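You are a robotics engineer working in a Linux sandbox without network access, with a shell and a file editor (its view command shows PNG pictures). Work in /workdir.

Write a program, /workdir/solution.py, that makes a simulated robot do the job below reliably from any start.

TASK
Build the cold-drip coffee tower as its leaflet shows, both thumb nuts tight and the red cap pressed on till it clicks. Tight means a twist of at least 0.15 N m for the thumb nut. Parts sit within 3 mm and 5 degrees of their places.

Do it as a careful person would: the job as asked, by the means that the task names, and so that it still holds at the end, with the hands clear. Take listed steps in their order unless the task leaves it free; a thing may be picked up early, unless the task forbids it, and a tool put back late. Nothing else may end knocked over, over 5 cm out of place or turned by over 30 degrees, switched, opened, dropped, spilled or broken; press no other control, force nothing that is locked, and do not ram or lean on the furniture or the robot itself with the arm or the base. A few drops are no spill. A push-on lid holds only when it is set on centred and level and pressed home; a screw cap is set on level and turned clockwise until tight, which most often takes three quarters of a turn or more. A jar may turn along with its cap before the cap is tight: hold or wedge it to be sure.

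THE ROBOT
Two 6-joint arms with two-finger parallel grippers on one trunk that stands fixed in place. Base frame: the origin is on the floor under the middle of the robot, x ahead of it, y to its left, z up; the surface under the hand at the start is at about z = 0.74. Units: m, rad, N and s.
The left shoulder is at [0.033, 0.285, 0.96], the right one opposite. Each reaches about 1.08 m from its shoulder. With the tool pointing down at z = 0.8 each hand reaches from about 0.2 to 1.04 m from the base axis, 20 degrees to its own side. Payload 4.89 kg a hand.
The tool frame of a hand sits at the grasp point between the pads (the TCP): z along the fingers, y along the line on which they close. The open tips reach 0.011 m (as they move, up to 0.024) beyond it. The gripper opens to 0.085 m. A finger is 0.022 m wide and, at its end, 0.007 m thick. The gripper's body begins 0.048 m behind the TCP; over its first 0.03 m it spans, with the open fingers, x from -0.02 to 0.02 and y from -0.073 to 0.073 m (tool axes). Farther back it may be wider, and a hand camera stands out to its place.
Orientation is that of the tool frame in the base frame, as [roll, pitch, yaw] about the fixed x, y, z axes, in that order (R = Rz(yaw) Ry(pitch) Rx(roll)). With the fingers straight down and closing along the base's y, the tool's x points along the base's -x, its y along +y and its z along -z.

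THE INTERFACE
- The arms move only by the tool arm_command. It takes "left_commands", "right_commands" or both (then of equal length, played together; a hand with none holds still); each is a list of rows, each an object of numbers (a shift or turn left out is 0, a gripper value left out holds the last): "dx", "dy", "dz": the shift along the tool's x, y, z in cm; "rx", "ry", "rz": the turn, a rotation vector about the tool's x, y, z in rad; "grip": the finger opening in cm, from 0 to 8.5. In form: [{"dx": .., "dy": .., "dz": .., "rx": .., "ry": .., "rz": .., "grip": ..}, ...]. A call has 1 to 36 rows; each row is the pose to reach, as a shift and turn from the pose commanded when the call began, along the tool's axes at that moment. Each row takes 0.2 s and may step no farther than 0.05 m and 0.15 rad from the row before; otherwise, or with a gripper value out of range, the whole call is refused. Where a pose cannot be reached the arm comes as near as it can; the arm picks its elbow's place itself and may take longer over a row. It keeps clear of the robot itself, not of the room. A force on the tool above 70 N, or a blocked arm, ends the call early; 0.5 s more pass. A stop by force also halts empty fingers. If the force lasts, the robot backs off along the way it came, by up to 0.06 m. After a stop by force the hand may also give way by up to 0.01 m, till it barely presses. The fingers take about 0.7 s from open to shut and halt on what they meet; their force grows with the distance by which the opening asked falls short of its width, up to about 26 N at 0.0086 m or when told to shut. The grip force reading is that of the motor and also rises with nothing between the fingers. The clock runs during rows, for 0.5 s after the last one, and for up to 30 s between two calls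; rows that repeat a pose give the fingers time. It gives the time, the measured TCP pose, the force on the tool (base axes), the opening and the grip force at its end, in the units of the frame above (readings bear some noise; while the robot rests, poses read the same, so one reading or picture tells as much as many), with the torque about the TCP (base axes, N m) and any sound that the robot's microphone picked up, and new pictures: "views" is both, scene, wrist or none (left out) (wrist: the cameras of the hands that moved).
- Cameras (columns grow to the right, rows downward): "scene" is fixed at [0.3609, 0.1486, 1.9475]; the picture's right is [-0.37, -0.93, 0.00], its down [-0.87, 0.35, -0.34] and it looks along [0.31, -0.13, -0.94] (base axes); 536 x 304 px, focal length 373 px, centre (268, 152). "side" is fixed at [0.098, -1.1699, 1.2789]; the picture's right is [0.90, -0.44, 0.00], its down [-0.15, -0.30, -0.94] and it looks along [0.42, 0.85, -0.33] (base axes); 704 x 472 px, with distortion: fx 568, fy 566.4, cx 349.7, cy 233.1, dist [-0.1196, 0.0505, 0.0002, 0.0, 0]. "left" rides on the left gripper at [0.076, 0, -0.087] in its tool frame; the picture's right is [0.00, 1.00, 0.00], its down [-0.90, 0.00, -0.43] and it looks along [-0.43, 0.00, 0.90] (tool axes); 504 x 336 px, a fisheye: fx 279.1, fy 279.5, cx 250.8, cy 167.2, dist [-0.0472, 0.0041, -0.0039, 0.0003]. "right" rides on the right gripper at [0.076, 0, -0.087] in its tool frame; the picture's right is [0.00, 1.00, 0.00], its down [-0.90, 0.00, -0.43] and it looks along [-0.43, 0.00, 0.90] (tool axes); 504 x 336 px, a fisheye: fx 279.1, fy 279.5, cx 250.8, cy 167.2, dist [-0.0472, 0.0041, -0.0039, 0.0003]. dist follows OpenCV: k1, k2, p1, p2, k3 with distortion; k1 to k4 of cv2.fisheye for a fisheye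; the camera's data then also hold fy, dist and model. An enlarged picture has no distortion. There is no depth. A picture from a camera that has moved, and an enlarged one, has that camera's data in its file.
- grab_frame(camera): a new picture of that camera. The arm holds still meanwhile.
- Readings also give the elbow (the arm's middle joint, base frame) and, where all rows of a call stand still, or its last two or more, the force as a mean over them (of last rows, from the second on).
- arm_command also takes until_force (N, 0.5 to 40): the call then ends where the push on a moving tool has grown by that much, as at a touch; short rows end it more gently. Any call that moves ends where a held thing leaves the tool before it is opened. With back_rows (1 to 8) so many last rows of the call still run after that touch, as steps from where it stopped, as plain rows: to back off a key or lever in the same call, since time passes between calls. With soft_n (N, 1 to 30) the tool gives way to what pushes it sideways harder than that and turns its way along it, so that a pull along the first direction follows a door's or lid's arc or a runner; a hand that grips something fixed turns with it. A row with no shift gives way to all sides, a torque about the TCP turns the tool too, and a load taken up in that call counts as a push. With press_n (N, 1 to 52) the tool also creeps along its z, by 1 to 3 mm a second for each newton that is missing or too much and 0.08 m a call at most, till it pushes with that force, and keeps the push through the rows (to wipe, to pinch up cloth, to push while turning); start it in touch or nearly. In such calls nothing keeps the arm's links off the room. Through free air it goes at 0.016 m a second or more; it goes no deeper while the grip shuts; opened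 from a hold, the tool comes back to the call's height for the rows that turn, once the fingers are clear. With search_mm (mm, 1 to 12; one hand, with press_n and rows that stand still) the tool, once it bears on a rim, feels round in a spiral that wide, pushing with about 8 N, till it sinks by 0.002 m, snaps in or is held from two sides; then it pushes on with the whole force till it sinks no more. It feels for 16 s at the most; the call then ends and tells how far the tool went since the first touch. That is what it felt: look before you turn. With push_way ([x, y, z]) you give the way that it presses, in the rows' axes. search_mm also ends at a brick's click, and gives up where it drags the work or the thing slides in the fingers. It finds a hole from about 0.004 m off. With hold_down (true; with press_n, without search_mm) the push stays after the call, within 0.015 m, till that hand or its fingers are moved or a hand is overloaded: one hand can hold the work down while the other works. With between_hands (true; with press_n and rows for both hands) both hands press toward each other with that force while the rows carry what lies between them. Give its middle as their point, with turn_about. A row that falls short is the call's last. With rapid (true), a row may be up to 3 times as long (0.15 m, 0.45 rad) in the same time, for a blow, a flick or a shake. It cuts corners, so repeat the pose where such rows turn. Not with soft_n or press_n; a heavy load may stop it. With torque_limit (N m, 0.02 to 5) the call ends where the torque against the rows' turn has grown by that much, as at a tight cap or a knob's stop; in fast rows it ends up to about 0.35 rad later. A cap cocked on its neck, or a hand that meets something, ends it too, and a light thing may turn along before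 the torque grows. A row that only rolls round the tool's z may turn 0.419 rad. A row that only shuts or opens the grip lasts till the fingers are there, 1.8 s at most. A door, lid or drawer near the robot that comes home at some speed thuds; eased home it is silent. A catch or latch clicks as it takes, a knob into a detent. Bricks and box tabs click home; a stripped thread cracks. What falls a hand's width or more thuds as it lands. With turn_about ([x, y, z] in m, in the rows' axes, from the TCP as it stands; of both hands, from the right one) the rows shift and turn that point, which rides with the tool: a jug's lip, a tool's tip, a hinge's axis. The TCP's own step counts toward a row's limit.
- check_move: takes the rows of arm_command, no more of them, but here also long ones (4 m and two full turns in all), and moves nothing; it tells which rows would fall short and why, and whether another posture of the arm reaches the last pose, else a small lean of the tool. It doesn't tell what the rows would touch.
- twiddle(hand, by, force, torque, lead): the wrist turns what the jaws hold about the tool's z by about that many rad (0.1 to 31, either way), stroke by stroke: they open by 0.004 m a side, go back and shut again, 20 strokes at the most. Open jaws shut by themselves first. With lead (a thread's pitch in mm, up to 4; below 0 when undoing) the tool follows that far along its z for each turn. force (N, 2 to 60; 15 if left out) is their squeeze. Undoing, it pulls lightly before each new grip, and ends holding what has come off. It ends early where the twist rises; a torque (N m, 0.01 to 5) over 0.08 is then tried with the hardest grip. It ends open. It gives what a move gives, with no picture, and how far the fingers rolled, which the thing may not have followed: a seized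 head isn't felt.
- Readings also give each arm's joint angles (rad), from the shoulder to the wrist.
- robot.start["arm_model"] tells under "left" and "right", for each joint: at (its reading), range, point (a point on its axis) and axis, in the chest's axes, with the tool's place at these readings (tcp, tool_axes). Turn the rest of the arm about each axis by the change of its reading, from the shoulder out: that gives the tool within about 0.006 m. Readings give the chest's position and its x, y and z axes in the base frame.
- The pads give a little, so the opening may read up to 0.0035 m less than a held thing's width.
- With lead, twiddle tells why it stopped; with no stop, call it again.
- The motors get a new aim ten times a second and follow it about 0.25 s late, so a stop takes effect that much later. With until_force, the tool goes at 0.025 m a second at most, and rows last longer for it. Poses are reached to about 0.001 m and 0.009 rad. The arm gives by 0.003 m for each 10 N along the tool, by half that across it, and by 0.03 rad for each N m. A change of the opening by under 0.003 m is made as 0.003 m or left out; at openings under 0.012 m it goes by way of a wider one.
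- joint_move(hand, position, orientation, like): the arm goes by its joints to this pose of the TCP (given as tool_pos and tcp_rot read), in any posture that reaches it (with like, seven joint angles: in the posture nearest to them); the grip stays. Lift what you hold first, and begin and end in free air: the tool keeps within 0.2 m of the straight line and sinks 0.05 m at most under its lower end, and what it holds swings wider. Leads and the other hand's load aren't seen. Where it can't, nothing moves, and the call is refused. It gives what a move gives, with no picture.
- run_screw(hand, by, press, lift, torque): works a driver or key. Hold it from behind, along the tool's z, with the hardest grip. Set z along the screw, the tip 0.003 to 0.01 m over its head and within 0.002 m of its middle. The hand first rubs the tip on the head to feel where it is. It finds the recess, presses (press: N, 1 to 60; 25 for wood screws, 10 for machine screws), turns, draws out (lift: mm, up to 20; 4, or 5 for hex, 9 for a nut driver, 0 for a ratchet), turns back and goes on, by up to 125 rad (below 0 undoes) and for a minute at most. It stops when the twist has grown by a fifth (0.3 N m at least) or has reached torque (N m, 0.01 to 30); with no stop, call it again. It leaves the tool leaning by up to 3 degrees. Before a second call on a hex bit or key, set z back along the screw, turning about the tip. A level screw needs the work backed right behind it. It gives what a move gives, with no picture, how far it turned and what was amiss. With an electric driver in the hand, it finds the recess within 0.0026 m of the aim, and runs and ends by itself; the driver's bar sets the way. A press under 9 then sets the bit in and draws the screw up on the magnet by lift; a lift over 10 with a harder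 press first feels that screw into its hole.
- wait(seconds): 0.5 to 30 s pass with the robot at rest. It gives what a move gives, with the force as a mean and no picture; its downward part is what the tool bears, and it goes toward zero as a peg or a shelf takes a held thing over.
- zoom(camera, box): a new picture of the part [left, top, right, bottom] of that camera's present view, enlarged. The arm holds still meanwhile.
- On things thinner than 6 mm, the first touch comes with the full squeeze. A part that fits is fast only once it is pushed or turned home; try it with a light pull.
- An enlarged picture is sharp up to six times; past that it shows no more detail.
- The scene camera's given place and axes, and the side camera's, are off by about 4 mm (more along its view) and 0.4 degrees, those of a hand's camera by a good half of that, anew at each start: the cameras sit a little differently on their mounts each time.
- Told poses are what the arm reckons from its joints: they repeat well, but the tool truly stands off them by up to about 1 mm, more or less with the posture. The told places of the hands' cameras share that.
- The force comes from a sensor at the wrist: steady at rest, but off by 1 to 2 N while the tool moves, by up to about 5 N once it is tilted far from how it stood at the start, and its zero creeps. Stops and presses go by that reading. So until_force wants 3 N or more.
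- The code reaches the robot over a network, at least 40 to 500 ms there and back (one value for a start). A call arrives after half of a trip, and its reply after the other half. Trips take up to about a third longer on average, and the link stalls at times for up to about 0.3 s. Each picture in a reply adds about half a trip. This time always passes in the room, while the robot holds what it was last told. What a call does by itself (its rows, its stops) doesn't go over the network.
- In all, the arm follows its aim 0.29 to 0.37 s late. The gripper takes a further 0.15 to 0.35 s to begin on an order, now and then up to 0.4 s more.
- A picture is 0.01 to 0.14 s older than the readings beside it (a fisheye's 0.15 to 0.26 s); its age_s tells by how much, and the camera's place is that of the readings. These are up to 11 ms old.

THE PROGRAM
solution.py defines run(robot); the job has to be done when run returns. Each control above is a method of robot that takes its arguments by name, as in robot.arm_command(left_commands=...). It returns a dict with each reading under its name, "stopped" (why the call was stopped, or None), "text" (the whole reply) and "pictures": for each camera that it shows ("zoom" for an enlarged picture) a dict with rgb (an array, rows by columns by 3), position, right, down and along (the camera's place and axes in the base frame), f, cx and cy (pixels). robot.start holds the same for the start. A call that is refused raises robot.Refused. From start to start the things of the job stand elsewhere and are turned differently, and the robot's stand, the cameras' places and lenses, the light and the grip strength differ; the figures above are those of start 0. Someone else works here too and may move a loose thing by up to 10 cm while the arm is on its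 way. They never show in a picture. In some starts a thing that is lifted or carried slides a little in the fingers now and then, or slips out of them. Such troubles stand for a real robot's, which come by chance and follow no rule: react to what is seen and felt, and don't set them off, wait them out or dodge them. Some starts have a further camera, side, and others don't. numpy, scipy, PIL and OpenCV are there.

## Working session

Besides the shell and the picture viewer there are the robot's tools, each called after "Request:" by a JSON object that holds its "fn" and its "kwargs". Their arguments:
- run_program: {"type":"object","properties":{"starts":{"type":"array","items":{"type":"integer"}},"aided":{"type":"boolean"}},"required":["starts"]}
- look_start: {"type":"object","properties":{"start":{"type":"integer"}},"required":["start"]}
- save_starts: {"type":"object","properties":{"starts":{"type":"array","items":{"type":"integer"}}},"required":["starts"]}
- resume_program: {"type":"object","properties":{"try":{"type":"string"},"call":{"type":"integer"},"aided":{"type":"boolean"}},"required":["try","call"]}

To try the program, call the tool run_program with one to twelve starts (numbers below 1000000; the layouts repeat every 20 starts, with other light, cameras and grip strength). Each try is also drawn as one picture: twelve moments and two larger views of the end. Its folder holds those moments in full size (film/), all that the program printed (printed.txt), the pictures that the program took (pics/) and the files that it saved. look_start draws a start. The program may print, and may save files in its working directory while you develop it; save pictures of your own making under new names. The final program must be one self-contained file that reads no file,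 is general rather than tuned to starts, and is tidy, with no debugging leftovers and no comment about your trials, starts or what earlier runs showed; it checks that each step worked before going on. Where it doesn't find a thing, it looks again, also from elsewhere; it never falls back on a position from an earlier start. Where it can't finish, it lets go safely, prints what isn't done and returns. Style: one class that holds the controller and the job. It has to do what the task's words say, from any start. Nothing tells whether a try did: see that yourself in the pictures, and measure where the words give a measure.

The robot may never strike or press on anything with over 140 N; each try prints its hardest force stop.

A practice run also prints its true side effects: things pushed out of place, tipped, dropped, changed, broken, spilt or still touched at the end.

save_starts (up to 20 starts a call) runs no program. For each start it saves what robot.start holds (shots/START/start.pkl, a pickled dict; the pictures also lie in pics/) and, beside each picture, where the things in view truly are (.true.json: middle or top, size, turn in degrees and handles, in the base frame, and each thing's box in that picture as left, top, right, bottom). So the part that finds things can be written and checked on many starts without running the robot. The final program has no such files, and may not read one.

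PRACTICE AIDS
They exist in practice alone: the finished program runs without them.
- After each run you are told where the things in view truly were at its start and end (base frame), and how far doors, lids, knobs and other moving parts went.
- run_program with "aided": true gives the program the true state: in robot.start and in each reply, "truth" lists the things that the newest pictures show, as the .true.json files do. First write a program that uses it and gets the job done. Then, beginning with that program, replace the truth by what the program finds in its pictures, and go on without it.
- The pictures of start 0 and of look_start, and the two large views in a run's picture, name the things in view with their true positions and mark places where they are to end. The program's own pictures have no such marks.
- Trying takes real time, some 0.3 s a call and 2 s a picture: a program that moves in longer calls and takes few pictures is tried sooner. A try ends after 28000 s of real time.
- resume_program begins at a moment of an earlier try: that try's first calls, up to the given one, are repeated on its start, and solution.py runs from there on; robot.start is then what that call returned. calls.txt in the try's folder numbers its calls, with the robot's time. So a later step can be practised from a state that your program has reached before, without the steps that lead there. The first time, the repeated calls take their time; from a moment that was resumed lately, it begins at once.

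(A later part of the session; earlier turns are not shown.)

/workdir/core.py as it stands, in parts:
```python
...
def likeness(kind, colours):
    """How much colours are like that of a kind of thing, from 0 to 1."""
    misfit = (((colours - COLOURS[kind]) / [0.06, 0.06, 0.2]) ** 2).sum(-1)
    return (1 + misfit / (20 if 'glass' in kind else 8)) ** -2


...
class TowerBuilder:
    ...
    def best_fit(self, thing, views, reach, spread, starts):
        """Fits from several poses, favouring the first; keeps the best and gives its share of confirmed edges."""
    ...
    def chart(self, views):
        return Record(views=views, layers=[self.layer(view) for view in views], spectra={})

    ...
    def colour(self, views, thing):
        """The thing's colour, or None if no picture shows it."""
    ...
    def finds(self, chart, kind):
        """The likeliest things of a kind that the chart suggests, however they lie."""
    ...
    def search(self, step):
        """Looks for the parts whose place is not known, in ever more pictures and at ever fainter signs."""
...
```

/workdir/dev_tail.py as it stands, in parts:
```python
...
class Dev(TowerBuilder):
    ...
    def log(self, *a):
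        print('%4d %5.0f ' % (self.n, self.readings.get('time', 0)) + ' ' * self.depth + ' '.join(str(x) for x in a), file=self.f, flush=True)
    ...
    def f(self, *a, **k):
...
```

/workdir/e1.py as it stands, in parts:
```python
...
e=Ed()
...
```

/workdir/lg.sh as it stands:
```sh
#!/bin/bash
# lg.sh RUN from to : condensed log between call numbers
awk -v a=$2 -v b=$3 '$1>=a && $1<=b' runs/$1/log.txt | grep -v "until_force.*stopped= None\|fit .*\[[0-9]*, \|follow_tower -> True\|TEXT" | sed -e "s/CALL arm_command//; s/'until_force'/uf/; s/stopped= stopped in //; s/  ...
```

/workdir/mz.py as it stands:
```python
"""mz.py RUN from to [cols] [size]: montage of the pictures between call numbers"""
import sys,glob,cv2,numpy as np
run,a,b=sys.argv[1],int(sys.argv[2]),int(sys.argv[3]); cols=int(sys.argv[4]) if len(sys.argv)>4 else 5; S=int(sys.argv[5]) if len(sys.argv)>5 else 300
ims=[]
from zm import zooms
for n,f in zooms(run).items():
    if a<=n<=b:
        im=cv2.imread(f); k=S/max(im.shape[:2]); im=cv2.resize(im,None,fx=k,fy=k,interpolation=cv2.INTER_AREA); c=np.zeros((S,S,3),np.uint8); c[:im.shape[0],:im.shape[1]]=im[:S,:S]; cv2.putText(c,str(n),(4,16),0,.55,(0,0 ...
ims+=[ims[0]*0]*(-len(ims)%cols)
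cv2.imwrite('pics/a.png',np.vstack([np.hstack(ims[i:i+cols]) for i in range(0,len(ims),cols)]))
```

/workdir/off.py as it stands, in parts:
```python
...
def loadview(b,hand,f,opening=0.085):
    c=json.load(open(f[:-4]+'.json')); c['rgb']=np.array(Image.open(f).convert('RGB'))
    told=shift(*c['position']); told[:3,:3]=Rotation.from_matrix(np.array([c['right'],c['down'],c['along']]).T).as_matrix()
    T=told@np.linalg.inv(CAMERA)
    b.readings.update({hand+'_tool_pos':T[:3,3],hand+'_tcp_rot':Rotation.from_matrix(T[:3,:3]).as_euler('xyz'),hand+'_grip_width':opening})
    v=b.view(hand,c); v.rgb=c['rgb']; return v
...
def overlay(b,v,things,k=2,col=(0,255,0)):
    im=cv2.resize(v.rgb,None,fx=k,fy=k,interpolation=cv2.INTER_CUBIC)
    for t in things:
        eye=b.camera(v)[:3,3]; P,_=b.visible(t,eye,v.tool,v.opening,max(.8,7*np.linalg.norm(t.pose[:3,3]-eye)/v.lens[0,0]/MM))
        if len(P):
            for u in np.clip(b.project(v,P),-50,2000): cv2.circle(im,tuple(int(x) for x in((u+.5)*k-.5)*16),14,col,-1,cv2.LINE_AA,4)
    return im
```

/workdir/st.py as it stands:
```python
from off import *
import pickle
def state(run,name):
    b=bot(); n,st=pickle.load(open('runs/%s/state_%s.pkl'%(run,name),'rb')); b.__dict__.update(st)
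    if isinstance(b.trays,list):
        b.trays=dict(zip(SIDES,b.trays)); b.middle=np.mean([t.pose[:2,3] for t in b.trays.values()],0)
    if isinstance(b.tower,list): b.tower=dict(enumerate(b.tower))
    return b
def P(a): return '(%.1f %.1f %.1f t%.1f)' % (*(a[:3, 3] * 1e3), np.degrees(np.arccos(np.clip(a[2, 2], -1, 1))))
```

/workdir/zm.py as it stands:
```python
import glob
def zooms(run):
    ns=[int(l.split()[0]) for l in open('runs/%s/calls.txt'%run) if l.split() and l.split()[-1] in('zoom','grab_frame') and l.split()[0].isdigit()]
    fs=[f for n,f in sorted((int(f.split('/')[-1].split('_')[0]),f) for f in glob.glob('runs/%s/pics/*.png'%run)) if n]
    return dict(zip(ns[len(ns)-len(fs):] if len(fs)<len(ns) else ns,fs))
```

Request:
{"fn": "run_program", "kwargs": {"starts": [53,54,55,56,57,58,59,60], "aided": true}}

```text
start 53: the program ran to its end; ended at 1457 s after 627 calls; force stops 0; side effects: drip shelf top on the floor; picture: runs/025_start53/film.png
truly, at the start (base frame, m): drip tower base middle [0.572, 0.112, 0.763], turned -54.0 degrees; small carafe middle [0.76, 0.522, 0.784], turned -126.0 degrees; drip collar middle [0.532, 0.369, 0.753], turned -91.0 degrees; lower post middle [0.74, -0.13, 0.815], turned -90.0 degrees; upper post middle [0.74, -0.25, 0.805], turned -90.0 degrees; lower post middle [0.74, -0.19, 0.815], turned -90.0 degrees; upper post middle [0.74, -0.31, 0.805], turned -90.0 degrees; dark shelf middle [0.66, -0.215, 0.758], turned -90.0 degrees; pale shelf middle [0.568, -0.215, 0.758], turned -90.0 degrees; amber grounds glass middle [0.751, 0.406, 0.788], turned -91.0 degrees; stone filter middle [0.663, 0.539, 0.773], turned 93.0 degrees; drip spreader middle [0.55, 0.511, 0.754],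 turned -91.0 degrees; blue water glass middle [0.653, 0.419, 0.795], turned -91.0 degrees; drip valve middle [0.697, 0.341, 0.809], turned -91.0 degrees; tank lid middle [0.559, 0.439, 0.753], turned -91.0 degrees; thumb nut middle [0.497, -0.099, 0.752], turned -55.0 degrees
truly, at the end (base frame, m): drip tower base middle [0.572, 0.112, 0.763], turned -54.0 degrees; small carafe middle [0.571, 0.113, 0.802], turned -166.0 degrees; drip collar middle [0.571, 0.112, 0.843], turned -157.0 degrees; lower post middle [0.529, 0.172, 0.833], turned -144.0 degrees; upper post middle [0.614, 0.052, 0.943], turned 36.0 degrees; lower post middle [0.615, 0.051, 0.833], turned -144.0 degrees; upper post middle [0.529, 0.172, 0.943], turned -54.0 degrees; dark shelf middle [0.571, 0.111, 0.876], turned -54.0 degrees; pale shelf middle [0.267, -0.021, 0.041], turned 138.0 degrees; amber grounds glass middle [0.572, 0.11, 0.904], turned -130.0 degrees; stone filter middle [0.573, 0.11, 0.915], turned 40.0 degrees; drip spreader middle [0.572, 0.109, 0.951], turned -175.0 degrees; blue water glass middle [0.653, 0.419, 0.795], turned -91.0 degrees; drip valve middle [0.697, 0.341, 0.809], turned -91.0 degrees; tank lid middle [0.559, 0.439, 0.753], turned -91.0 degrees; thumb nut middle [0.497, -0.099, 0.752], turned -55.0 degrees
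Not done: pale shelf, nut, nut, blue glass, valve, lid, cap
steps 11 real 2874 MB 645 [collar: test drop@96] [collar:is not where it was seen@121] [lower post: test drop@197] [upper post: test drop@397] [pale shelf: test drop@496] [pale shelf: something is in the @582] [pale shelf: something is in the @587] [pale shelf: something is in the @592] [pale shelf: something is in the @597] [pale shelf: something is in the @604] [pale shelf: something is in the @609] [pale shelf: something is in the @614] [pale shelf: something is in the @619] [pale shelf: something is in the @625]

start 54: the program ran to its end; ended at 1307 s after 706 calls; force stops 0; side effects: none; picture: runs/025_start54/film.png
truly, at the start (base frame, m): drip tower base middle [0.695, -0.01, 0.763], turned -69.0 degrees; small carafe middle [0.887, 0.389, 0.784], turned -91.0 degrees; drip collar middle [0.69, 0.279, 0.753], turned 126.0 degrees; lower post middle [0.89, -0.23, 0.815], turned -90.0 degrees; upper post middle [0.89, -0.35, 0.805], turned -90.0 degrees; lower post middle [0.89, -0.29, 0.815], turned -90.0 degrees; upper post middle [0.89, -0.41, 0.805], turned -90.0 degrees; dark shelf middle [0.81, -0.315, 0.758], turned -90.0 degrees; pale shelf middle [0.726, -0.343, 0.758], turned -94.0 degrees; amber grounds glass middle [0.878, 0.285, 0.788], turned -90.0 degrees; stone filter middle [0.775, 0.387, 0.773], turned -90.0 degrees; drip spreader middle [0.696, 0.472, 0.753], turned 33.0 degrees; blue water glass middle [0.78, 0.297, 0.795], turned -90.0 degrees; drip valve middle [0.825, 0.22, 0.809], turned -90.0 degrees; tank lid middle [0.699, 0.371, 0.753], turned 95.0 degrees; thumb nut middle [0.633, -0.211, 0.752], turned -40.0 degrees
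truly, at the end (base frame, m): drip tower base middle [0.695, -0.01, 0.763], turned -69.0 degrees; small carafe middle [0.695, -0.01, 0.802], turned -114.0 degrees; drip collar middle [0.695, -0.009, 0.843], turned 74.0 degrees; lower post middle [0.67, 0.168, 0.763], turned -90.0 degrees; upper post middle [0.89, -0.35, 0.805], turned -90.0 degrees; lower post middle [0.721, -0.078, 0.833], turned -159.0 degrees; upper post middle [0.89, -0.41, 0.805], turned -90.0 degrees; dark shelf middle [0.695, -0.008, 0.866], turned -69.0 degrees; pale shelf middle [0.726, -0.343, 0.758], turned -94.0 degrees; amber grounds glass middle [0.695, -0.007, 0.897], turned -128.0 degrees; stone filter middle [0.775, 0.387, 0.773], turned -90.0 degrees; drip spreader middle [0.696, 0.472, 0.753], turned 33.0 degrees; blue water glass middle [0.78, 0.297, 0.795], turned -90.0 degrees; drip valve middle [0.825, 0.22, 0.809], turned -90.0 degrees; tank lid middle [0.699, 0.371, 0.753], turned 95.0 degrees; thumb nut middle [0.633, -0.211, 0.752], turned -40.0 degrees
Not done: amber glass, filter, spreader, upper post, upper post, pale shelf, nut, nut, blue glass, valve, lid, cap
steps 6 real 2540 MB 565 [collar:is not where it was seen@90] [lower post: test drop@146] [dark shelf: test drop@270] [amber glass: test drop@392] [amber glass:is not fully in its @467] [amber glass:is not fully in its @494] [amber glass:is not fully in its @530] [amber glass:is not fully in its @550] [amber glass:is not fully in its @586] [amber glass:is not fully in its @620] [amber glass:is not fully in its @645] [amber glass:is not fully in its @679] [amber glass:is not fully in its @704]

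start 55: the program ran to its end; ended at 2169 s after 914 calls; force stops 0; side effects: drip lower was dropped, not set down; drip cup was dropped, not set down; drip shelf top was dropped, not set down; drip upper was dropped, not set down; drip carafe was dropped, not set down; picture: runs/025_start55/film.png
truly, at the start (base frame, m): drip tower base middle [0.839, 0.024, 0.763], turned -54.0 degrees; small carafe middle [0.94, 0.47, 0.784], turned 95.0 degrees; drip collar middle [0.731, 0.304, 0.753], turned -90.0 degrees; lower post middle [0.94, -0.18, 0.815], turned -90.0 degrees; upper post middle [0.94, -0.3, 0.805], turned -90.0 degrees; lower post middle [0.94, -0.24, 0.815], turned -90.0 degrees; upper post middle [0.94, -0.36, 0.805], turned -90.0 degrees; dark shelf middle [0.86, -0.265, 0.758], turned -90.0 degrees; pale shelf middle [0.726, -0.414, 0.757], turned 73.0 degrees; amber grounds glass middle [0.949, 0.345, 0.788], turned -90.0 degrees; stone filter middle [0.822, 0.432, 0.773], turned 4.0 degrees; drip spreader middle [0.705, 0.467, 0.755], turned -145.0 degrees; blue water glass middle [0.851, 0.357, 0.795], turned -90.0 degrees; drip valve middle [0.896, 0.28, 0.809], turned -90.0 degrees; tank lid middle [0.756, 0.374, 0.753], turned -90.0 degrees; thumb nut middle [0.68, -0.156, 0.752], turned 44.0 degrees
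truly, at the end (base frame, m): drip tower base middle [0.767, -0.003, 0.763], turned -54.0 degrees; small carafe middle [0.767, -0.002, 0.802], turned 54.0 degrees; drip collar middle [0.768, -0.002, 0.843], turned -144.0 degrees; lower post middle [0.723, 0.056, 0.833], turned -55.0 degrees; upper post middle [0.81, -0.063, 0.943], turned -56.0 degrees; lower post middle [0.81, -0.063, 0.833], turned 34.0 degrees; upper post middle [0.723, 0.056, 0.943], turned -56.0 degrees; dark shelf middle [0.767, -0.004, 0.876], turned 126.0 degrees; pale shelf middle [0.767, -0.003, 0.988], turned -53.0 degrees; amber grounds glass middle [0.767, -0.004, 0.904], turned -84.0 degrees; stone filter middle [0.767, -0.004, 0.915], turned -79.0 degrees; drip spreader middle [0.767, -0.004, 0.951], turned -128.0 degrees; blue water glass middle [0.766, -0.004, 1.023], turned -39.0 degrees; drip valve middle [0.766, -0.004, 1.035], turned -69.0 degrees; tank lid middle [0.766, -0.004, 1.076], turned 36.0 degrees; thumb nut middle [0.81, -0.063, 1.002], turned -78.0 degrees
steps 18 real 3748 MB 543 follow_tower@1/72 follow_tower@1/100 [carafe: test drop@128] [collar: test drop@183] [lower post: test drop@239] [lower post: test drop@294] [amber glass: test drop@383] [upper post: test drop@531] [pale shelf: test drop@631] [nut: test drop@735]

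start 56: the program ran to its end; ended at 3180 s after 1245 calls; force stops 0; side effects: drip knob on the floor; picture: runs/025_start56/film.png
truly, at the start (base frame, m): drip tower base middle [0.69, 0.021, 0.763], turned -101.0 degrees; small carafe middle [0.906, 0.452, 0.784], turned -94.0 degrees; drip collar middle [0.683, 0.324, 0.753], turned -94.0 degrees; lower post middle [0.89, -0.18, 0.815], turned -90.0 degrees; upper post middle [0.89, -0.3, 0.805], turned -90.0 degrees; lower post middle [0.89, -0.24, 0.815], turned -90.0 degrees; upper post middle [0.89, -0.36, 0.805], turned -90.0 degrees; dark shelf middle [0.798, -0.434, 0.746], turned -179.0 degrees; pale shelf middle [0.718, -0.265, 0.758], turned -90.0 degrees; amber grounds glass middle [0.903, 0.35, 0.788], turned -94.0 degrees; stone filter middle [0.807, 0.459, 0.773], turned -94.0 degrees; drip spreader middle [0.731, 0.484, 0.754], turned -70.0 degrees; blue water glass middle [0.806, 0.368, 0.795], turned -94.0 degrees; drip valve middle [0.846, 0.289, 0.809], turned -94.0 degrees; tank lid middle [0.712, 0.392, 0.753], turned -94.0 degrees; thumb nut middle [0.816, -0.183, 0.752], turned 157.0 degrees
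truly, at the end (base frame, m): drip tower base middle [0.69, 0.021, 0.763], turned -101.0 degrees; small carafe middle [0.69, 0.022, 0.802], turned -135.0 degrees; drip collar middle [0.69, 0.022, 0.843], turned 165.0 degrees; lower post middle [0.705, 0.093, 0.833], turned -103.0 degrees; upper post middle [0.704, 0.093, 0.943], turned 77.0 degrees; lower post middle [0.675, -0.052, 0.833], turned -103.0 degrees; upper post middle [0.675, -0.051, 0.943], turned 166.0 degrees; dark shelf middle [0.69, 0.021, 0.876], turned -102.0 degrees; pale shelf middle [0.69, 0.022, 0.988], turned -101.0 degrees; amber grounds glass middle [0.69, 0.021, 0.904], turned -124.0 degrees; stone filter middle [0.689, 0.022, 0.915], turned -158.0 degrees; drip spreader middle [0.69, 0.021, 0.951], turned -139.0 degrees; blue water glass middle [0.689, 0.022, 1.023], turned -94.0 degrees; drip valve middle [0.689, 0.022, 1.035], turned 34.0 degrees; tank lid middle [0.688, 0.021, 1.076], turned -49.0 degrees; thumb nut middle [0.675, -0.051, 1.002], turned 143.0 degrees
steps 17 real 5012 MB 549 [collar: test drop@97] [collar:is not to be found@217] [lower post: test drop@274] [lower post:slipped out of the fi@329] [filter: test drop@454] [spreader: test drop@510] [upper post: test drop@564] [nut: test drop@687] [valve: test drop@852] [valve:does not go into its seat@947] [valve:does not go back to its pl@958] [valve:is not where it was seen@969] [lid: test drop@1075] [cap:slipped out of the fingers@1131] [cap:is not to be found@1195] WATCHDOG

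start 57: the program ran to its end; ended at 1656 s after 727 calls; force stops 0; side effects: none; picture: runs/025_start57/film.png
truly, at the start (base frame, m): drip tower base middle [0.666, -0.016, 0.763], turned -75.0 degrees; small carafe middle [0.847, 0.398, 0.784], turned -88.0 degrees; drip collar middle [0.638, 0.248, 0.753], turned -88.0 degrees; lower post middle [0.84, -0.23, 0.815], turned -90.0 degrees; upper post middle [0.84, -0.35, 0.805], turned -90.0 degrees; lower post middle [0.84, -0.29, 0.815], turned -90.0 degrees; upper post middle [0.84, -0.41, 0.805], turned -90.0 degrees; dark shelf middle [0.76, -0.315, 0.758], turned -90.0 degrees; pale shelf middle [0.628, -0.5, 0.746], turned 174.0 degrees; amber grounds glass middle [0.854, 0.296, 0.788], turned -88.0 degrees; stone filter middle [0.751, 0.414, 0.773], turned -102.0 degrees; drip spreader middle [0.66, 0.418, 0.754], turned -171.0 degrees; blue water glass middle [0.756, 0.304, 0.795], turned -88.0 degrees; drip valve middle [0.804, 0.229, 0.809], turned -88.0 degrees; tank lid middle [0.66, 0.319, 0.753], turned -88.0 degrees; thumb nut middle [0.646, -0.213, 0.752], turned 80.0 degrees
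truly, at the end (base frame, m): drip tower base middle [0.666, -0.016, 0.763], turned -75.0 degrees; small carafe middle [0.666, -0.016, 0.802], turned -132.0 degrees; drip collar middle [0.665, -0.016, 0.843], turned -148.0 degrees; lower post middle [0.647, 0.056, 0.833], turned 14.0 degrees; upper post middle [0.685, -0.088, 0.943], turned -80.0 degrees; lower post middle [0.685, -0.088, 0.833], turned -168.0 degrees; upper post middle [0.647, 0.056, 0.943], turned 14.0 degrees; dark shelf middle [0.666, -0.016, 0.876], turned -76.0 degrees; pale shelf middle [0.666, -0.015, 0.988], turned -75.0 degrees; amber grounds glass middle [0.667, -0.016, 0.904], turned -118.0 degrees; stone filter middle [0.668, -0.016, 0.915], turned -150.0 degrees; drip spreader middle [0.666, -0.016, 0.951], turned 139.0 degrees; blue water glass middle [0.666, -0.014, 1.023], turned -88.0 degrees; drip valve middle [0.666, -0.014, 1.035], turned -28.0 degrees; tank lid middle [0.666, -0.014, 1.076], turned -57.0 degrees; thumb nut middle [0.685, -0.088, 1.002], turned 77.0 degrees
steps 18 real 2788 MB 365 [lower post:is not where it was s@110] [filter: test drop@236] [spreader: test drop@290] [upper post: test drop@419] [pale shelf: test drop@476]

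start 58: the program ran to its end; ended at 3467 s after 1485 calls; force stops 0; side effects: drip nut on the floor; picture: runs/025_start58/film.png
truly, at the start (base frame, m): drip tower base middle [0.63, 0.118, 0.763], turned -76.0 degrees; small carafe middle [0.775, 0.537, 0.784], turned -90.0 degrees; drip collar middle [0.56, 0.395, 0.753], turned -90.0 degrees; lower post middle [0.786, -0.081, 0.815], turned -90.0 degrees; upper post middle [0.786, -0.201, 0.805], turned -90.0 degrees; lower post middle [0.786, -0.141, 0.815], turned -90.0 degrees; upper post middle [0.786, -0.261, 0.805], turned -90.0 degrees; dark shelf middle [0.706, -0.166, 0.758], turned -90.0 degrees; pale shelf middle [0.559, -0.203, 0.759], turned 168.0 degrees; amber grounds glass middle [0.814, 0.412, 0.788], turned -133.0 degrees; stone filter middle [0.699, 0.537, 0.773], turned 107.0 degrees; drip spreader middle [0.575, 0.537, 0.754], turned -90.0 degrees; blue water glass middle [0.623, 0.617, 0.791], turned 68.0 degrees; drip valve middle [0.725, 0.37, 0.809], turned -90.0 degrees; tank lid middle [0.585, 0.465, 0.753], turned -90.0 degrees; thumb nut middle [0.551, -0.075, 0.752], turned 20.0 degrees
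truly, at the end (base frame, m): drip tower base middle [0.63, 0.118, 0.763], turned -76.0 degrees; small carafe middle [0.63, 0.119, 0.802], turned -120.0 degrees; drip collar middle [0.63, 0.118, 0.843], turned 168.0 degrees; lower post middle [0.613, 0.19, 0.833], turned -169.0 degrees; upper post middle [0.648, 0.046, 0.943], turned -76.0 degrees; lower post middle [0.648, 0.046, 0.833], turned -167.0 degrees; upper post middle [0.613, 0.19, 0.943], turned -169.0 degrees; dark shelf middle [0.631, 0.118, 0.876], turned -76.0 degrees; pale shelf middle [0.63, 0.119, 0.988], turned -76.0 degrees; amber grounds glass middle [0.63, 0.118, 0.904], turned -163.0 degrees; stone filter middle [0.631, 0.118, 0.915], turned 76.0 degrees; drip spreader middle [0.631, 0.119, 0.951], turned -165.0 degrees; blue water glass middle [0.623, 0.617, 0.791], turned 68.0 degrees; drip valve middle [0.725, 0.37, 0.809], turned -90.0 degrees; tank lid middle [0.585, 0.465, 0.753], turned -90.0 degrees; thumb nut middle [0.214, 0.121, 0.008], turned 124.0 degrees
steps 13 real 5023 MB 649 [collar:is not where it was seen@89] [collar: test drop@121] [collar:is not fully in its seat@184] [lower post: test drop@239] [upper post: test drop@407] [upper post: test drop@463] [nut: test drop@545] [nut:is not to be found@787] [nut:is not to be found@881] [nut:is not to be found@970] [nut:is not where it was seen@1043] [nut:is not to be found@1143] [nut:is not to be found@1244] [nut:is not to be found@1345] [nut:is not where it was seen@1453] WATCHDOG

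start 59: the program ran to its end; ended at 2865 s after 1074 calls; force stops 0; side effects: none; picture: runs/025_start59/film.png
truly, at the start (base frame, m): drip tower base middle [0.695, 0.0, 0.763], turned -79.0 degrees; small carafe middle [0.793, 0.378, 0.784], turned 26.0 degrees; drip collar middle [0.56, 0.245, 0.753], turned -90.0 degrees; lower post middle [0.79, -0.23, 0.815], turned -90.0 degrees; upper post middle [0.79, -0.35, 0.805], turned -90.0 degrees; lower post middle [0.79, -0.29, 0.815], turned -90.0 degrees; upper post middle [0.79, -0.41, 0.805], turned -90.0 degrees; dark shelf middle [0.71, -0.315, 0.758], turned -90.0 degrees; pale shelf middle [0.618, -0.315, 0.758], turned -90.0 degrees; amber grounds glass middle [0.778, 0.285, 0.788], turned -90.0 degrees; stone filter middle [0.636, 0.396, 0.773], turned 101.0 degrees; drip spreader middle [0.539, 0.472, 0.753], turned 50.0 degrees; blue water glass middle [0.68, 0.297, 0.795], turned -90.0 degrees; drip valve middle [0.725, 0.22, 0.809], turned -90.0 degrees; tank lid middle [0.585, 0.315, 0.753], turned -90.0 degrees; thumb nut middle [0.553, -0.208, 0.752], turned 165.0 degrees
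truly, at the end (base frame, m): drip tower base middle [0.695, 0.0, 0.763], turned -79.0 degrees; small carafe middle [0.806, 0.208, 0.777], turned 25.0 degrees; drip collar middle [0.56, 0.245, 0.753], turned -90.0 degrees; lower post middle [0.79, -0.23, 0.815], turned -90.0 degrees; upper post middle [0.79, -0.35, 0.805], turned -90.0 degrees; lower post middle [0.79, -0.29, 0.815], turned -90.0 degrees; upper post middle [0.79, -0.41, 0.805], turned -90.0 degrees; dark shelf middle [0.71, -0.315, 0.758], turned -90.0 degrees; pale shelf middle [0.618, -0.315, 0.758], turned -90.0 degrees; amber grounds glass middle [0.778, 0.285, 0.788], turned -90.0 degrees; stone filter middle [0.636, 0.396, 0.773], turned 101.0 degrees; drip spreader middle [0.539, 0.472, 0.753], turned 50.0 degrees; blue water glass middle [0.68, 0.297, 0.795], turned -90.0 degrees; drip valve middle [0.725, 0.22, 0.809], turned -90.0 degrees; tank lid middle [0.585, 0.315, 0.753], turned -90.0 degrees; thumb nut middle [0.553, -0.208, 0.752], turned 165.0 degrees
Not done: carafe, collar, lower post, lower post, dark shelf, amber glass, filter, spreader, upper post, upper post, pale shelf, nut, nut, blue glass, valve, lid, cap
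steps 1 real 4860 MB 327 [carafe:slipped out of the finger@74] [carafe:is not to be found@188] [carafe:is not to be found@296] [carafe:is not to be found@404] [carafe:is not to be found@511] [carafe:is not to be found@619] [carafe:is not to be found@731] [carafe:is not to be found@849] [carafe:is not to be found@957] [carafe:is not to be found@1072]

start 60: the program ran to its end; ended at 3143 s after 1359 calls; force stops 0; side effects: none; picture: runs/025_start60/film.png
truly, at the start (base frame, m): drip tower base middle [0.616, 0.105, 0.763], turned -84.0 degrees; small carafe middle [0.784, 0.509, 0.784], turned 71.0 degrees; drip collar middle [0.56, 0.345, 0.753], turned -90.0 degrees; lower post middle [0.79, -0.13, 0.815], turned -90.0 degrees; upper post middle [0.79, -0.25, 0.805], turned -90.0 degrees; lower post middle [0.79, -0.19, 0.815], turned -90.0 degrees; upper post middle [0.79, -0.31, 0.805], turned -90.0 degrees; dark shelf middle [0.71, -0.215, 0.758], turned -90.0 degrees; pale shelf middle [0.568, -0.358, 0.756], turned 9.0 degrees; amber grounds glass middle [0.778, 0.385, 0.788], turned -90.0 degrees; stone filter middle [0.675, 0.487, 0.773], turned -90.0 degrees; drip spreader middle [0.574, 0.518, 0.755], turned -88.0 degrees; blue water glass middle [0.66, 0.568, 0.791], turned -95.0 degrees; drip valve middle [0.725, 0.32, 0.809], turned -90.0 degrees; tank lid middle [0.571, 0.438, 0.753], turned -88.0 degrees; thumb nut middle [0.546, -0.108, 0.752], turned 104.0 degrees
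truly, at the end (base frame, m): drip tower base middle [0.616, 0.105, 0.763], turned -84.0 degrees; small carafe middle [0.616, 0.106, 0.802], turned 33.0 degrees; drip collar middle [0.615, 0.105, 0.843], turned -114.0 degrees; lower post middle [0.608, 0.179, 0.833], turned -176.0 degrees; upper post middle [0.608, 0.179, 0.943], turned 94.0 degrees; lower post middle [0.624, 0.032, 0.833], turned -173.0 degrees; upper post middle [0.625, 0.032, 0.943], turned -83.0 degrees; dark shelf middle [0.617, 0.105, 0.876], turned -84.0 degrees; pale shelf middle [0.616, 0.107, 0.988], turned 96.0 degrees; amber grounds glass middle [0.616, 0.105, 0.904], turned -128.0 degrees; stone filter middle [0.617, 0.105, 0.915], turned -147.0 degrees; drip spreader middle [0.618, 0.105, 0.951], turned -84.0 degrees; blue water glass middle [0.66, 0.568, 0.791], turned -95.0 degrees; drip valve middle [0.725, 0.32, 0.809], turned -90.0 degrees; tank lid middle [0.57, 0.439, 0.753], turned -89.0 degrees; thumb nut middle [0.74, 0.121, 0.752], turned 165.0 degrees
steps 13 real 5033 MB 343 [carafe: test drop@73] [carafe:is not to be found@181] [carafe:is not to be found@291] [carafe:is not to be found@401] [filter: test drop@573] [spreader: test drop@628] [pale shelf: test drop@731] [nut: test drop@835] [nut:is not to be found@936] [nut:is not to be found@1046] [nut:is not to be found@1153] [nut:is not to be found@1268] WATCHDOG
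```

```bash
cd /workdir && ./lg.sh 025_start59 60 190 230 | grep -v "find_tray\|TRUTH\| fit [a-bd-z]\|fit collar\|fit cap" | head -50
```

```text
 62 95 solve_mount -> ('left', np.float64(0.16), '[0.3 -1.1 2.5|-0.1 0.2 0.1]', '(695.6 0.4 740.0 t0.0)') 
 62 95 find -> ('pale shelf', ('0.63', '(617.8 -314.6 750.4 t0.1)')) 
 62 95 find -> ('dark shelf', ('0.49', '(710.1 -314.4 751.9 t0.1)')) 
 62 95 find -> ('blue glass', ('0.62', '(680.2 296.7 744.2 t0.1)')) 
 62 95 find -> ('amber glass', ('0.53', '(778.3 284.6 743.0 t0.2)')) 
 62 95 find -> ('lid', ('0.51', '(585.4 314.6 744.8 t0.0)')) 
 62 95 find -> ('collar', ('0.65', '(559.6 244.9 743.8 t0.0)')) 
 62 95 find -> ('spreader', ('0.48', '(538.5 471.9 742.1 t3.7)')) 
 62 95 find -> ('lower post', ('0.43', '(790.0 -289.8 743.7 t0.3)')) 
 62 95 find -> ('upper post', ('0.49', '(789.7 -349.5 745.0 t0.2)')) 
 62 95 find -> ('cap', ('0.56', '(640.5 -502.2 740.6 t3.4)')) 
 62 95 find -> ('valve', ('0.44', '(724.7 219.9 744.4 t0.0)')) 
 62 95 find -> ('nut', ('0.47', '(553.7 -207.3 743.2 t2.4)')) 
 62 95 find -> ('filter', ('0.46', '(636.2 395.6 744.4 t0.1)')) 
 62 95 find -> ('carafe', ('0.37', '(793.9 378.0 742.0 t0.1)')) 
 62 95 find -> ('upper post', ('0.48', '(789.9 -409.4 745.0 t0.2)')) 
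 62 95 find -> ('nut', ('0.30', '(787.6 -498.3 739.7 t0.0)')) 
 62 95 find -> ('lower post', ('0.37', '(790.3 -229.8 743.9 t0.3)')) 
 62 95 === STEP 1 carafe 0
 62 95 base_shift -> [0. 0. 0.] 
 62 95 plan -> total 0.0 left direct True cost 0.0 grip (0.0 0.0 88.4 t180.0) open 62 heading -0 
 64 114 fit carafe [64] q0.77 [0.4 -0.2 1.3|0.1 -0.0 0.1] (794.3 377.8 743.3 t0.1) err [ 1.2 -0.2 -0.7]
 64 114 fit carafe [64] q0.76 [0.0 0.0 0.0|0.0 -0.0 0.0] (794.3 377.8 743.3 t0.2) err [ 1.2 -0.2 -0.7]
 67 118 fit carafe [67] q0.75 [0.0 0.6 0.4|-0.0 0.0 -0.1] (794.3 378.4 743.7 t0.2) err [ 1.2 0.4 -0.3]
 70 122 fit carafe [70] q0.77 [-0.0 0.0 0.3|-0.1 0.1 -0.2] (794.5 378.0 743.5 t0.2) err [ 1.4 0.1 -0.5]
 71 124 grip -> 48.1 asked 0.0 force 21.8 
 72 124 fit carafe [72] q0.75 [-0.1 -0.2 0.3|-0.1 0.0 -0.1] (794.3 377.8 743.8 t0.2) err [ 1.2 -0.1 -0.2]
 72 124 fit carafe [72] q0.75 [-0.0 -0.0 0.0|-0.0 0.0 -0.0] (794.3 377.8 743.8 t0.2) err [ 1.2 -0.1 -0.2]
 72 124 inspect -> (True, '(-0.6 -0.0 87.6 t179.7)', ([0.3, 0.2])) cpu 3
 72 124 outlook -> [66.3 -22.4 64.0|0.0 0.0 0.0] 
 74 132 {} row 8 (left hand): the held thing left the tool (777.3 159.4 951.7 t179.7) F [ 0.6 -0.1 -0.2] w 30.7 
 74 132 TROUBLE it slipped out of the fingers ['place', 'sight', 'travel', 'glide', '_follow2', 'follow']
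 74 132 === STEP 1 carafe 1
 74 132 base_shift -> [0. 0. 0.] 
 90 148 finds -> ('carafe', ['0.30 (790.2 244.2 775.0 t89.8)', '0.30 (790.2 244.2 775.0 t89.8)', '0.16 (827.2 219.8 795.7 t114.4)']) cpu 55
 106 195 finds -> ('carafe', ['0.25 (570.9 218.5 788.6 t64.9)', '0.22 (736.9 258.4 798.1 t84.7)', '0.16 (688.1 187.3 772.3 t83.5)']) cpu 48
 112 238 examine -> ('(790.2 244.2 775.0 t89.8)', 'MISTAKE') 
 117 249 examine -> ('(570.9 218.5 788.6 t64.9)', 'MISTAKE') 
 121 260 examine -> ('(736.9 258.4 798.1 t84.7)', 'MISTAKE') 
 125 270 examine -> ('(688.1 187.3 772.3 t83.5)', 'MISTAKE') 
 129 281 examine -> ('(827.2 219.8 795.7 t114.4)', 'MISTAKE') 
 146 303 finds -> ('carafe', ['0.13 (732.4 257.7 783.5 t89.0)', '0.12 (886.6 272.7 781.0 t89.4)', '0.11 (743.0 257.3 776.8 t92.9)']) cpu 52
 162 355 finds -> ('carafe', ['0.32 (844.0 233.6 796.3 t114.9)', '0.31 (838.9 243.9 798.6 t116.4)', '0.20 (732.3 262.0 774.9 t87.9)']) cpu 31
 168 398 examine -> ('(844.0 233.6 796.3 t114.9)', 'MISTAKE') 
 172 408 examine -> ('(838.9 243.9 798.6 t116.4)', 'MISTAKE') 
 176 418 examine -> ('(732.3 262.0 774.9 t87.9)', 'MISTAKE') 
 180 428 examine -> ('(732.4 257.7 783.5 t89.0)', 'MISTAKE') 
 184 438 examine -> ('(886.6 272.7 781.0 t89.4)', 'MISTAKE') 
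 188 448 examine -> ('(743.0 257.3 776.8 t92.9)', 'MISTAKE') 
 188 448 TROUBLE it is not to be found ['fetch']
```

```bash
cd /workdir && python mz.py 025_start59 76 92 4 340
```

```text
(no output)
```

View /workdir/pics/a.png

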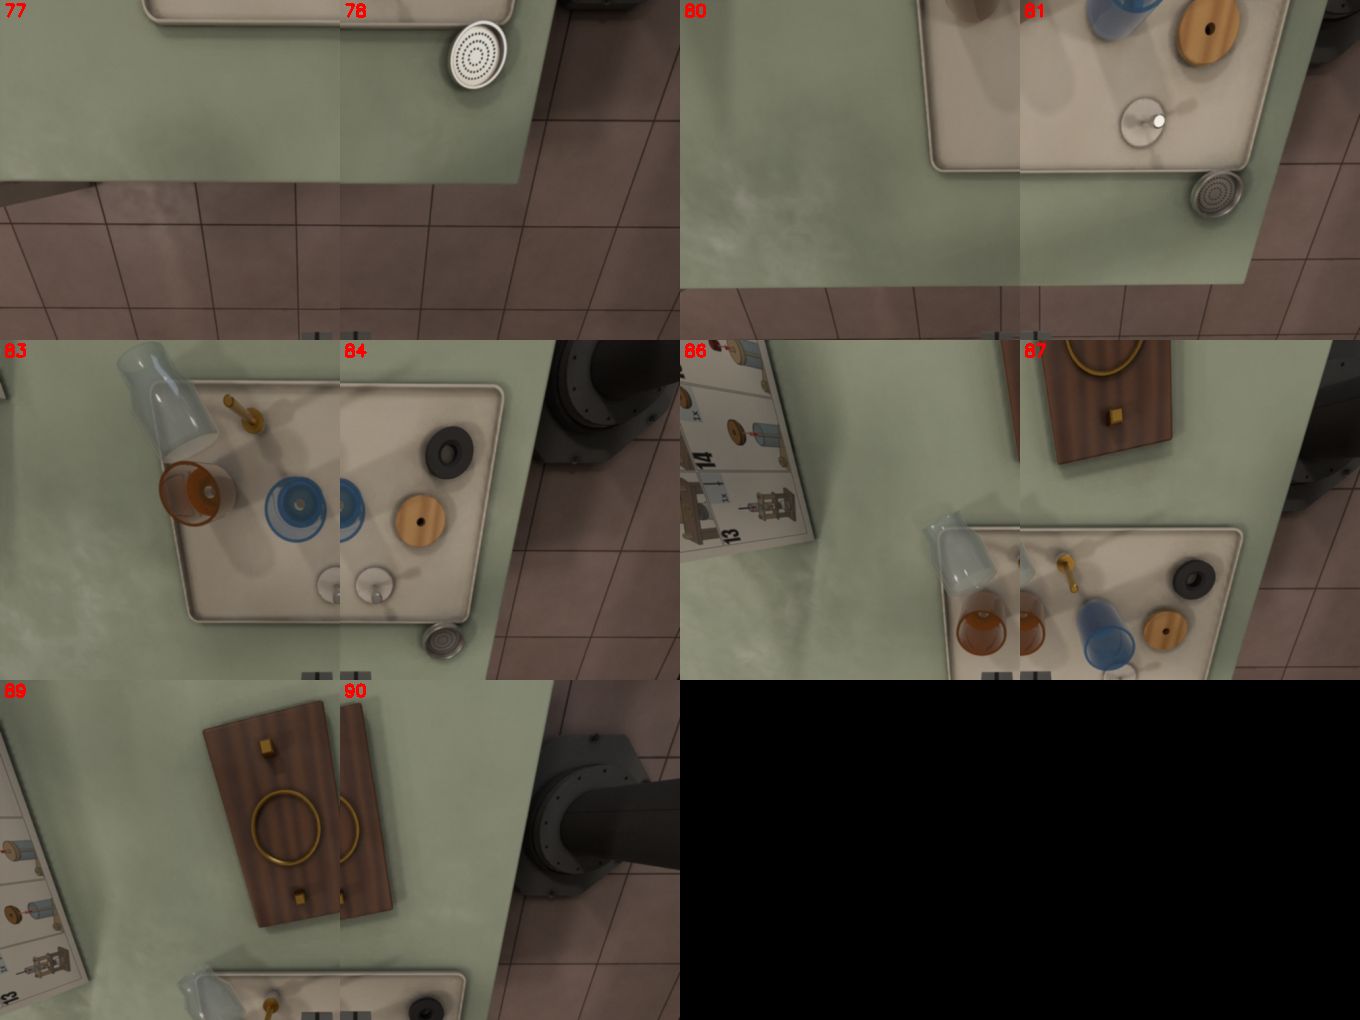

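```bash
cd /workdir && grep "fit carafe" runs/025_start59/log.txt | awk '$1>100' | cut -c1-150 | sed -n 1,14p; cat > t31.py <<'E'
from st import *
from zm import zooms
run,name,hand,kind=sys.argv[1:5]; ns=list(map(int,sys.argv[5].split(','))); sv=list(map(int,sys.argv[6].split(',')))
b=state(run,name); Z=zooms(run); views=[loadview(b,hand,Z[n]) for n in ns]; S=[loadview(b,hand,Z[n]) for n in sorted(Z) if sv[0]<=n<=sv[1]]
b.mistakes=[]; F=b.finds(b.chart(S),kind); t=F[0]; print([('%.2f'%f.score,P(f.pose)) for f in F])
q=b.best_fit(t,views,.006,(.004,.08),[t.pose]+t.rivals); print(q,P(t.pose),b.colour(views,t),likeness(kind,b.colour(views,t)),b.colour(S,t))
cv2.imwrite('pics/a.png',np.vstack([np.hstack([cv2.resize(overlay(b,v,th,1),(600,450)) for v in views]) for th in ([],[t])])[...,::-1])
E
python - <<'E'
from zm import zooms
print([n for n in zooms('025_start59') if 106<n<115])
E
OMP_NUM_THREADS=1 python t31.py 025_start59 01_1 left carafe 110,112 76,90
```

```text
 112   238  fit carafe [110, 112] q0.51 [-0.8 -0.4 0.7|-0.4 -0.2 0.4] (789.4 243.8 775.8 t89.3) err [ 0.4 -0.4 -0.8]
 117   249  fit carafe [115, 117] q0.23 [1.1 -2.3 2.1|0.1 -14.0 0.0] (572.0 216.2 790.8 t78.9) err [-273.2    8.    21.5]
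 121   260  fit carafe [119, 121] q0.22 [13.9 -62.9 -10.5|-15.5 -18.4 97.4] (750.8 195.4 787.6 t63.5) err [-20.1  -5.4  28.5]
 125   270  fit carafe [123, 125] q0.33 [2.9 -98.3 55.8|37.1 84.4 86.2] (691.1 89.1 828.0 t164.8) err [-105.3 -114.7   12.4]
 129   281  fit carafe [127, 129] q0.00 [-126.5 -101.7 -9.6|19.8 19.6 -99.4] (700.7 118.2 786.1 t90.0) err [-102.3  -50.     9.1]
 168   398  fit carafe [166, 168] q0.32 [5.9 -0.3 -13.8|-5.9 14.0 -0.3] (849.9 233.3 782.4 t99.7) err [ 7.5 10.1 -1.3]
 172   408  fit carafe [170, 172] q0.14 [67.5 16.3 7.1|1.4 -4.0 -2.7] (906.4 260.2 805.7 t120.7) err [68.7 38.9  8.3]
 176   418  fit carafe [174, 176] q0.31 [19.0 -74.9 3.2|-18.3 -32.5 114.6] (751.3 187.1 778.1 t56.7) err [-25.5  -4.6  23.1]
 180   428  fit carafe [178, 180] q0.22 [-71.6 -71.8 -1.7|12.9 1.8 11.1] (660.9 185.9 781.9 t102.0) err [-135.4  -60.    -3.4]
 184   438  fit carafe [182, 184] q0.18 [-2.2 -3.9 -1.1|0.0 -0.0 -0.5] (884.4 268.8 779.9 t89.4) err [43.1 42.   3.3]
 188   448  fit carafe [186, 188] q0.18 [-66.9 -138.1 3.1|0.1 6.0 -176.4] (676.1 119.2 779.8 t89.0) err [-130.7  -48.8    3.5]
 210   505  fit carafe [208, 210] q0.53 [-1.8 0.2 2.6|1.1 0.5 1.0] (788.9 244.4 777.0 t91.1) err [ 0.1  0.3 -0.8]
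 233   568  fit carafe [231, 233] q0.18 [3.1 12.0 48.8|26.5 -79.6 33.2] (572.5 229.2 832.8 t147.0) err [-249.9    6.9   22.3]
 237   578  fit carafe [235, 237] q0.26 [17.8 -50.9 0.0|-17.5 -19.6 81.7] (755.3 210.9 780.4 t64.3) err [-14.7   2.6  20.7]
[110, 112]
[('0.31', '(790.7 244.3 774.7 t89.8)'), ('0.29', '(790.3 244.2 775.0 t89.8)'), ('0.29', '(790.3 244.2 775.0 t89.8)')]
0.5228975 (789.4 243.7 775.7 t89.2) [-0.09  0.02 -0.03] 0.8599550471297696 [-0.08  0.02 -0.06]
```

View /workdir/pics/a.png

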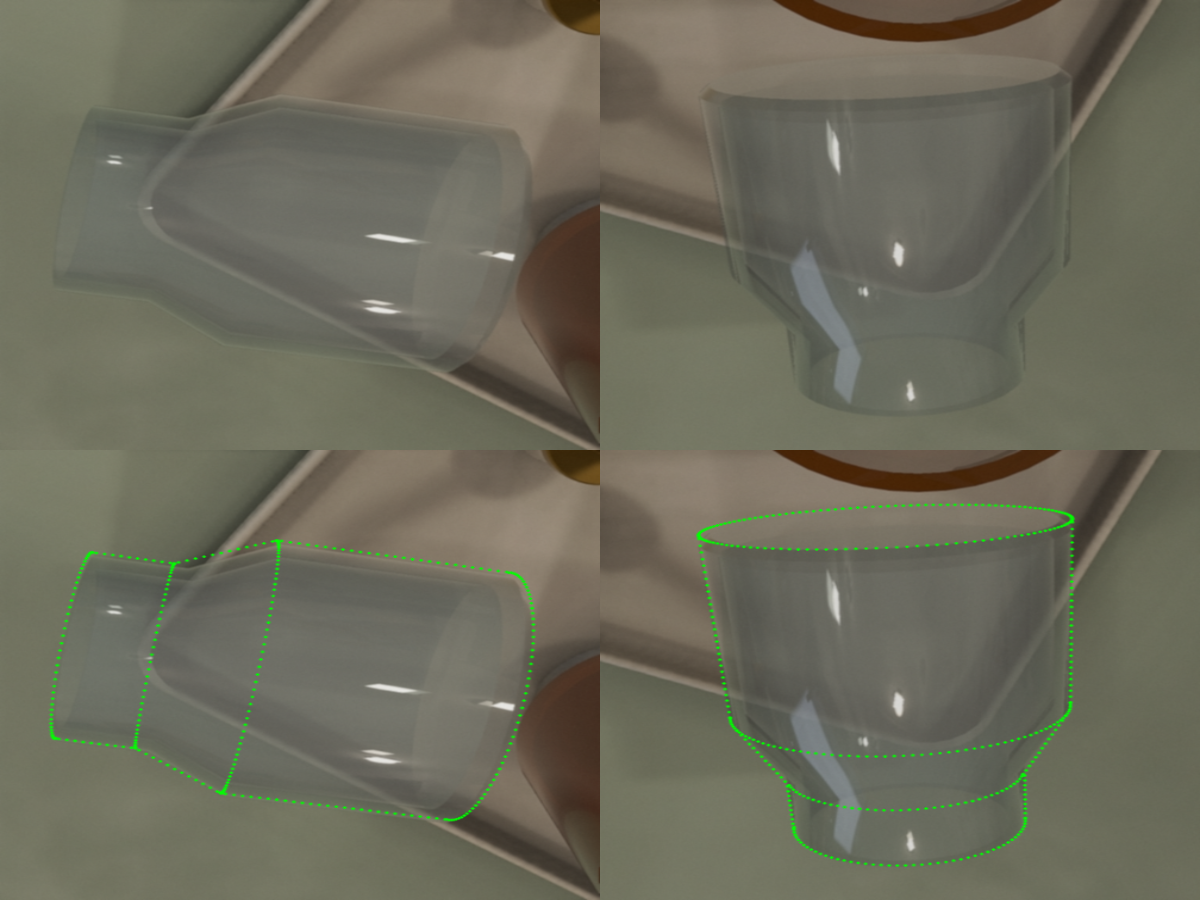

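```bash
cd /workdir && cat > ex.py <<'E'
import sys,re,glob,numpy as np
T={};F={}
for f in sorted(glob.glob('runs/%s_*/log.txt'%sys.argv[1])):
    L=open(f).read().split('\n')
    for i,l in enumerate(L):
        if ' examine -> ' in l:
            fl=next(x for x in L[i::-1] if ' fit ' in x); m=re.search(r'fit (.*?) \[\d.* q([\d.]+) .*\((.*)\)(.*)',fl); e=re.search(r'err \[(.*)\]',fl)
            err=np.linalg.norm([float(x) for x in e[1].split()]) if e else -1
            ok='MISTAKE' not in l
            if ok or 0<=err<6 or float(m[2])>.5: (T if ok else F).setdefault(m[1],[]).append('%s@%s q%s e%.0f %s'%(f[14:16],l.split()[0],m[2],err,m[3].split()[-1]))
print('accepted'); [print(' ',k,'; '.join(v)) for k,v in T.items()]
print('rejected'); [print(' ',k,'; '.join(v[:14]),len(v)) for k,v in F.items()]
E
python ex.py 025; for s in 53 54 56 58 60; do echo == $s; grep "TESTDROP" runs/025_start$s/log.txt | cut -c1-90; done
```

```text
accepted
  collar 53@116 q0.70 e1 t1.2; 53@141 q0.64 e1 t0.4; 54@110 q0.59 e2 t0.4; 55@204 q0.74 e1 t0.3; 56@239 q0.80 e1 t25.7; 58@109 q0.65 e2 t0.6; 58@158 q0.74 e2 t0.2
  lower post 53@268 q0.75 e2 t0.1; 54@183 q0.64 e4 t93.7; 55@261 q0.89 e2 t106.3; 55@319 q0.93 e1 t87.7; 56@297 q0.91 e1 t101.6; 56@351 q0.92 e1 t101.9; 57@133 q0.96 e1 t0.1; 58@260 q0.97 e2 t83.2
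  upper post 53@419 q0.92 e1 t90.6; 55@553 q0.92 e1 t90.1; 56@585 q0.87 e1 t89.5; 57@441 q0.89 e1 t0.0; 58@429 q0.72 e2 t0.0; 58@483 q0.90 e2 t89.7
  pale shelf 53@576 q0.75 e802 t2.9; 55@651 q0.96 e1 t7.6; 57@496 q0.98 e1 t11.1; 60@752 q0.92 e2 t2.1
  dark shelf 54@353 q0.97 e1 t0.2; 55@315 q0.95 e1 t7.3
  amber glass 54@417 q0.95 e1 t0.0; 55@405 q0.71 e1 t89.5
  carafe 55@149 q0.64 e1 t0.2; 60@423 q0.58 e1 t0.2
  nut 55@756 q0.74 e2 t0.7; 56@708 q0.78 e59 t0.2; 58@1039 q0.72 e888 t72.7; 58@1451 q0.65 e901 t80.0
  filter 56@475 q0.87 e0 t0.0; 57@256 q0.85 e2 t0.2; 60@594 q0.87 e1 t0.1
  spreader 56@530 q0.74 e1 t0.5; 57@362 q0.72 e2 t0.9; 60@648 q0.68 e2 t0.1
  valve 56@874 q0.90 e1 t81.1; 56@989 q0.73 e1 t94.4
  lid 56@1095 q0.89 e1 t0.0
rejected
  pale shelf 53@572 q0.54 e810 t4.8 1
  amber glass 54@413 q0.51 e4 t5.3 1
  collar 56@117 q0.53 e2 t20.9; 56@121 q0.39 e3 t9.1; 56@144 q0.31 e1 t158.2 3
  spreader 57@310 q0.52 e2 t0.8 1
  nut 58@613 q0.58 e1127 t59.4; 58@640 q0.51 e833 t78.2; 58@966 q0.61 e1126 t59.0; 58@1226 q0.55 e1129 t64.4; 58@1322 q0.55 e1127 t57.1; 58@1426 q0.55 e868 t95.7; 60@870 q0.42 e2 t178.8; 60@874 q0.41 e2 t27.4; 60@900 q0.39 e4 t155.4; 60@926 q0.44 e5 t13.8; 60@930 q0.38 e5 t171.0; 60@936 q0.51 e193 t95.2; 60@973 q0.44 e1 t170.4; 60@977 q0.41 e2 t25.9 31
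  carafe 59@112 q0.51 e1 t89.3; 59@210 q0.53 e1 t91.1; 59@318 q0.49 e1 t89.2; 59@388 q0.50 e4 t81.8; 59@425 q0.55 e2 t89.4; 59@495 q0.55 e4 t82.1; 59@533 q0.50 e2 t90.7; 59@599 q0.46 e1 t84.8; 59@641 q0.51 e2 t90.8; 59@715 q0.27 e5 t107.1; 59@753 q0.51 e2 t90.9; 59@823 q0.39 e3 t84.1; 59@871 q0.52 e2 t90.2; 59@979 q0.54 e2 t90.7 17
== 53
  96   197   TESTDROP collar (532.9 369.2 865.1 t0.3)
 197   401   TESTDROP lower post (645.0 75.0 863.8 t0.2)
 397   848   TESTDROP upper post (638.1 113.8 897.6 t0.3)
 496  1059   TESTDROP pale shelf (569.0 111.5 1064.4 t0.2)
== 54
 146   254   TESTDROP lower post (773.3 -60.5 868.3 t0.3)
 270   508   TESTDROP dark shelf (680.3 23.5 924.8 t0.2)
 392   798   TESTDROP amber glass (719.4 43.2 901.7 t0.1)
== 56
  97   195   TESTDROP collar (703.9 182.5 865.5 t0.4)
 274   658   TESTDROP lower post (842.0 -131.8 869.3 t0.5)
 454  1062   TESTDROP filter (761.2 199.0 880.0 t0.3)
 510  1169   TESTDROP spreader (730.3 361.2 865.2 t0.4)
 564  1278   TESTDROP upper post (840.0 -270.6 882.5 t0.5)
 687  1532   TESTDROP nut (826.3 -245.1 864.7 t0.6)
 852  2137   TESTDROP valve (749.8 183.4 933.8 t0.8)
1075  2755   TESTDROP lid (728.2 251.4 904.4 t0.5)
== 58
 121   217   TESTDROP collar (670.3 107.5 866.1 t0.2)
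 239   428   TESTDROP lower post (736.1 -41.6 863.8 t0.6)
 407   742   TESTDROP upper post (704.1 -22.9 869.9 t0.8)
 463   844   TESTDROP upper post (740.8 67.9 922.1 t0.2)
 545   993   TESTDROP nut (608.6 40.0 1009.1 t0.4)
== 60
  73   131   TESTDROP carafe (757.5 391.4 867.9 t0.3)
 573  1319   TESTDROP filter (665.7 292.4 864.7 t0.6)
 628  1416   TESTDROP spreader (618.2 284.2 874.7 t1.4)
 731  1582   TESTDROP pale shelf (604.3 -31.3 1017.7 t3.8)
 835  1914   TESTDROP nut (690.3 58.1 997.7 t0.2)
```

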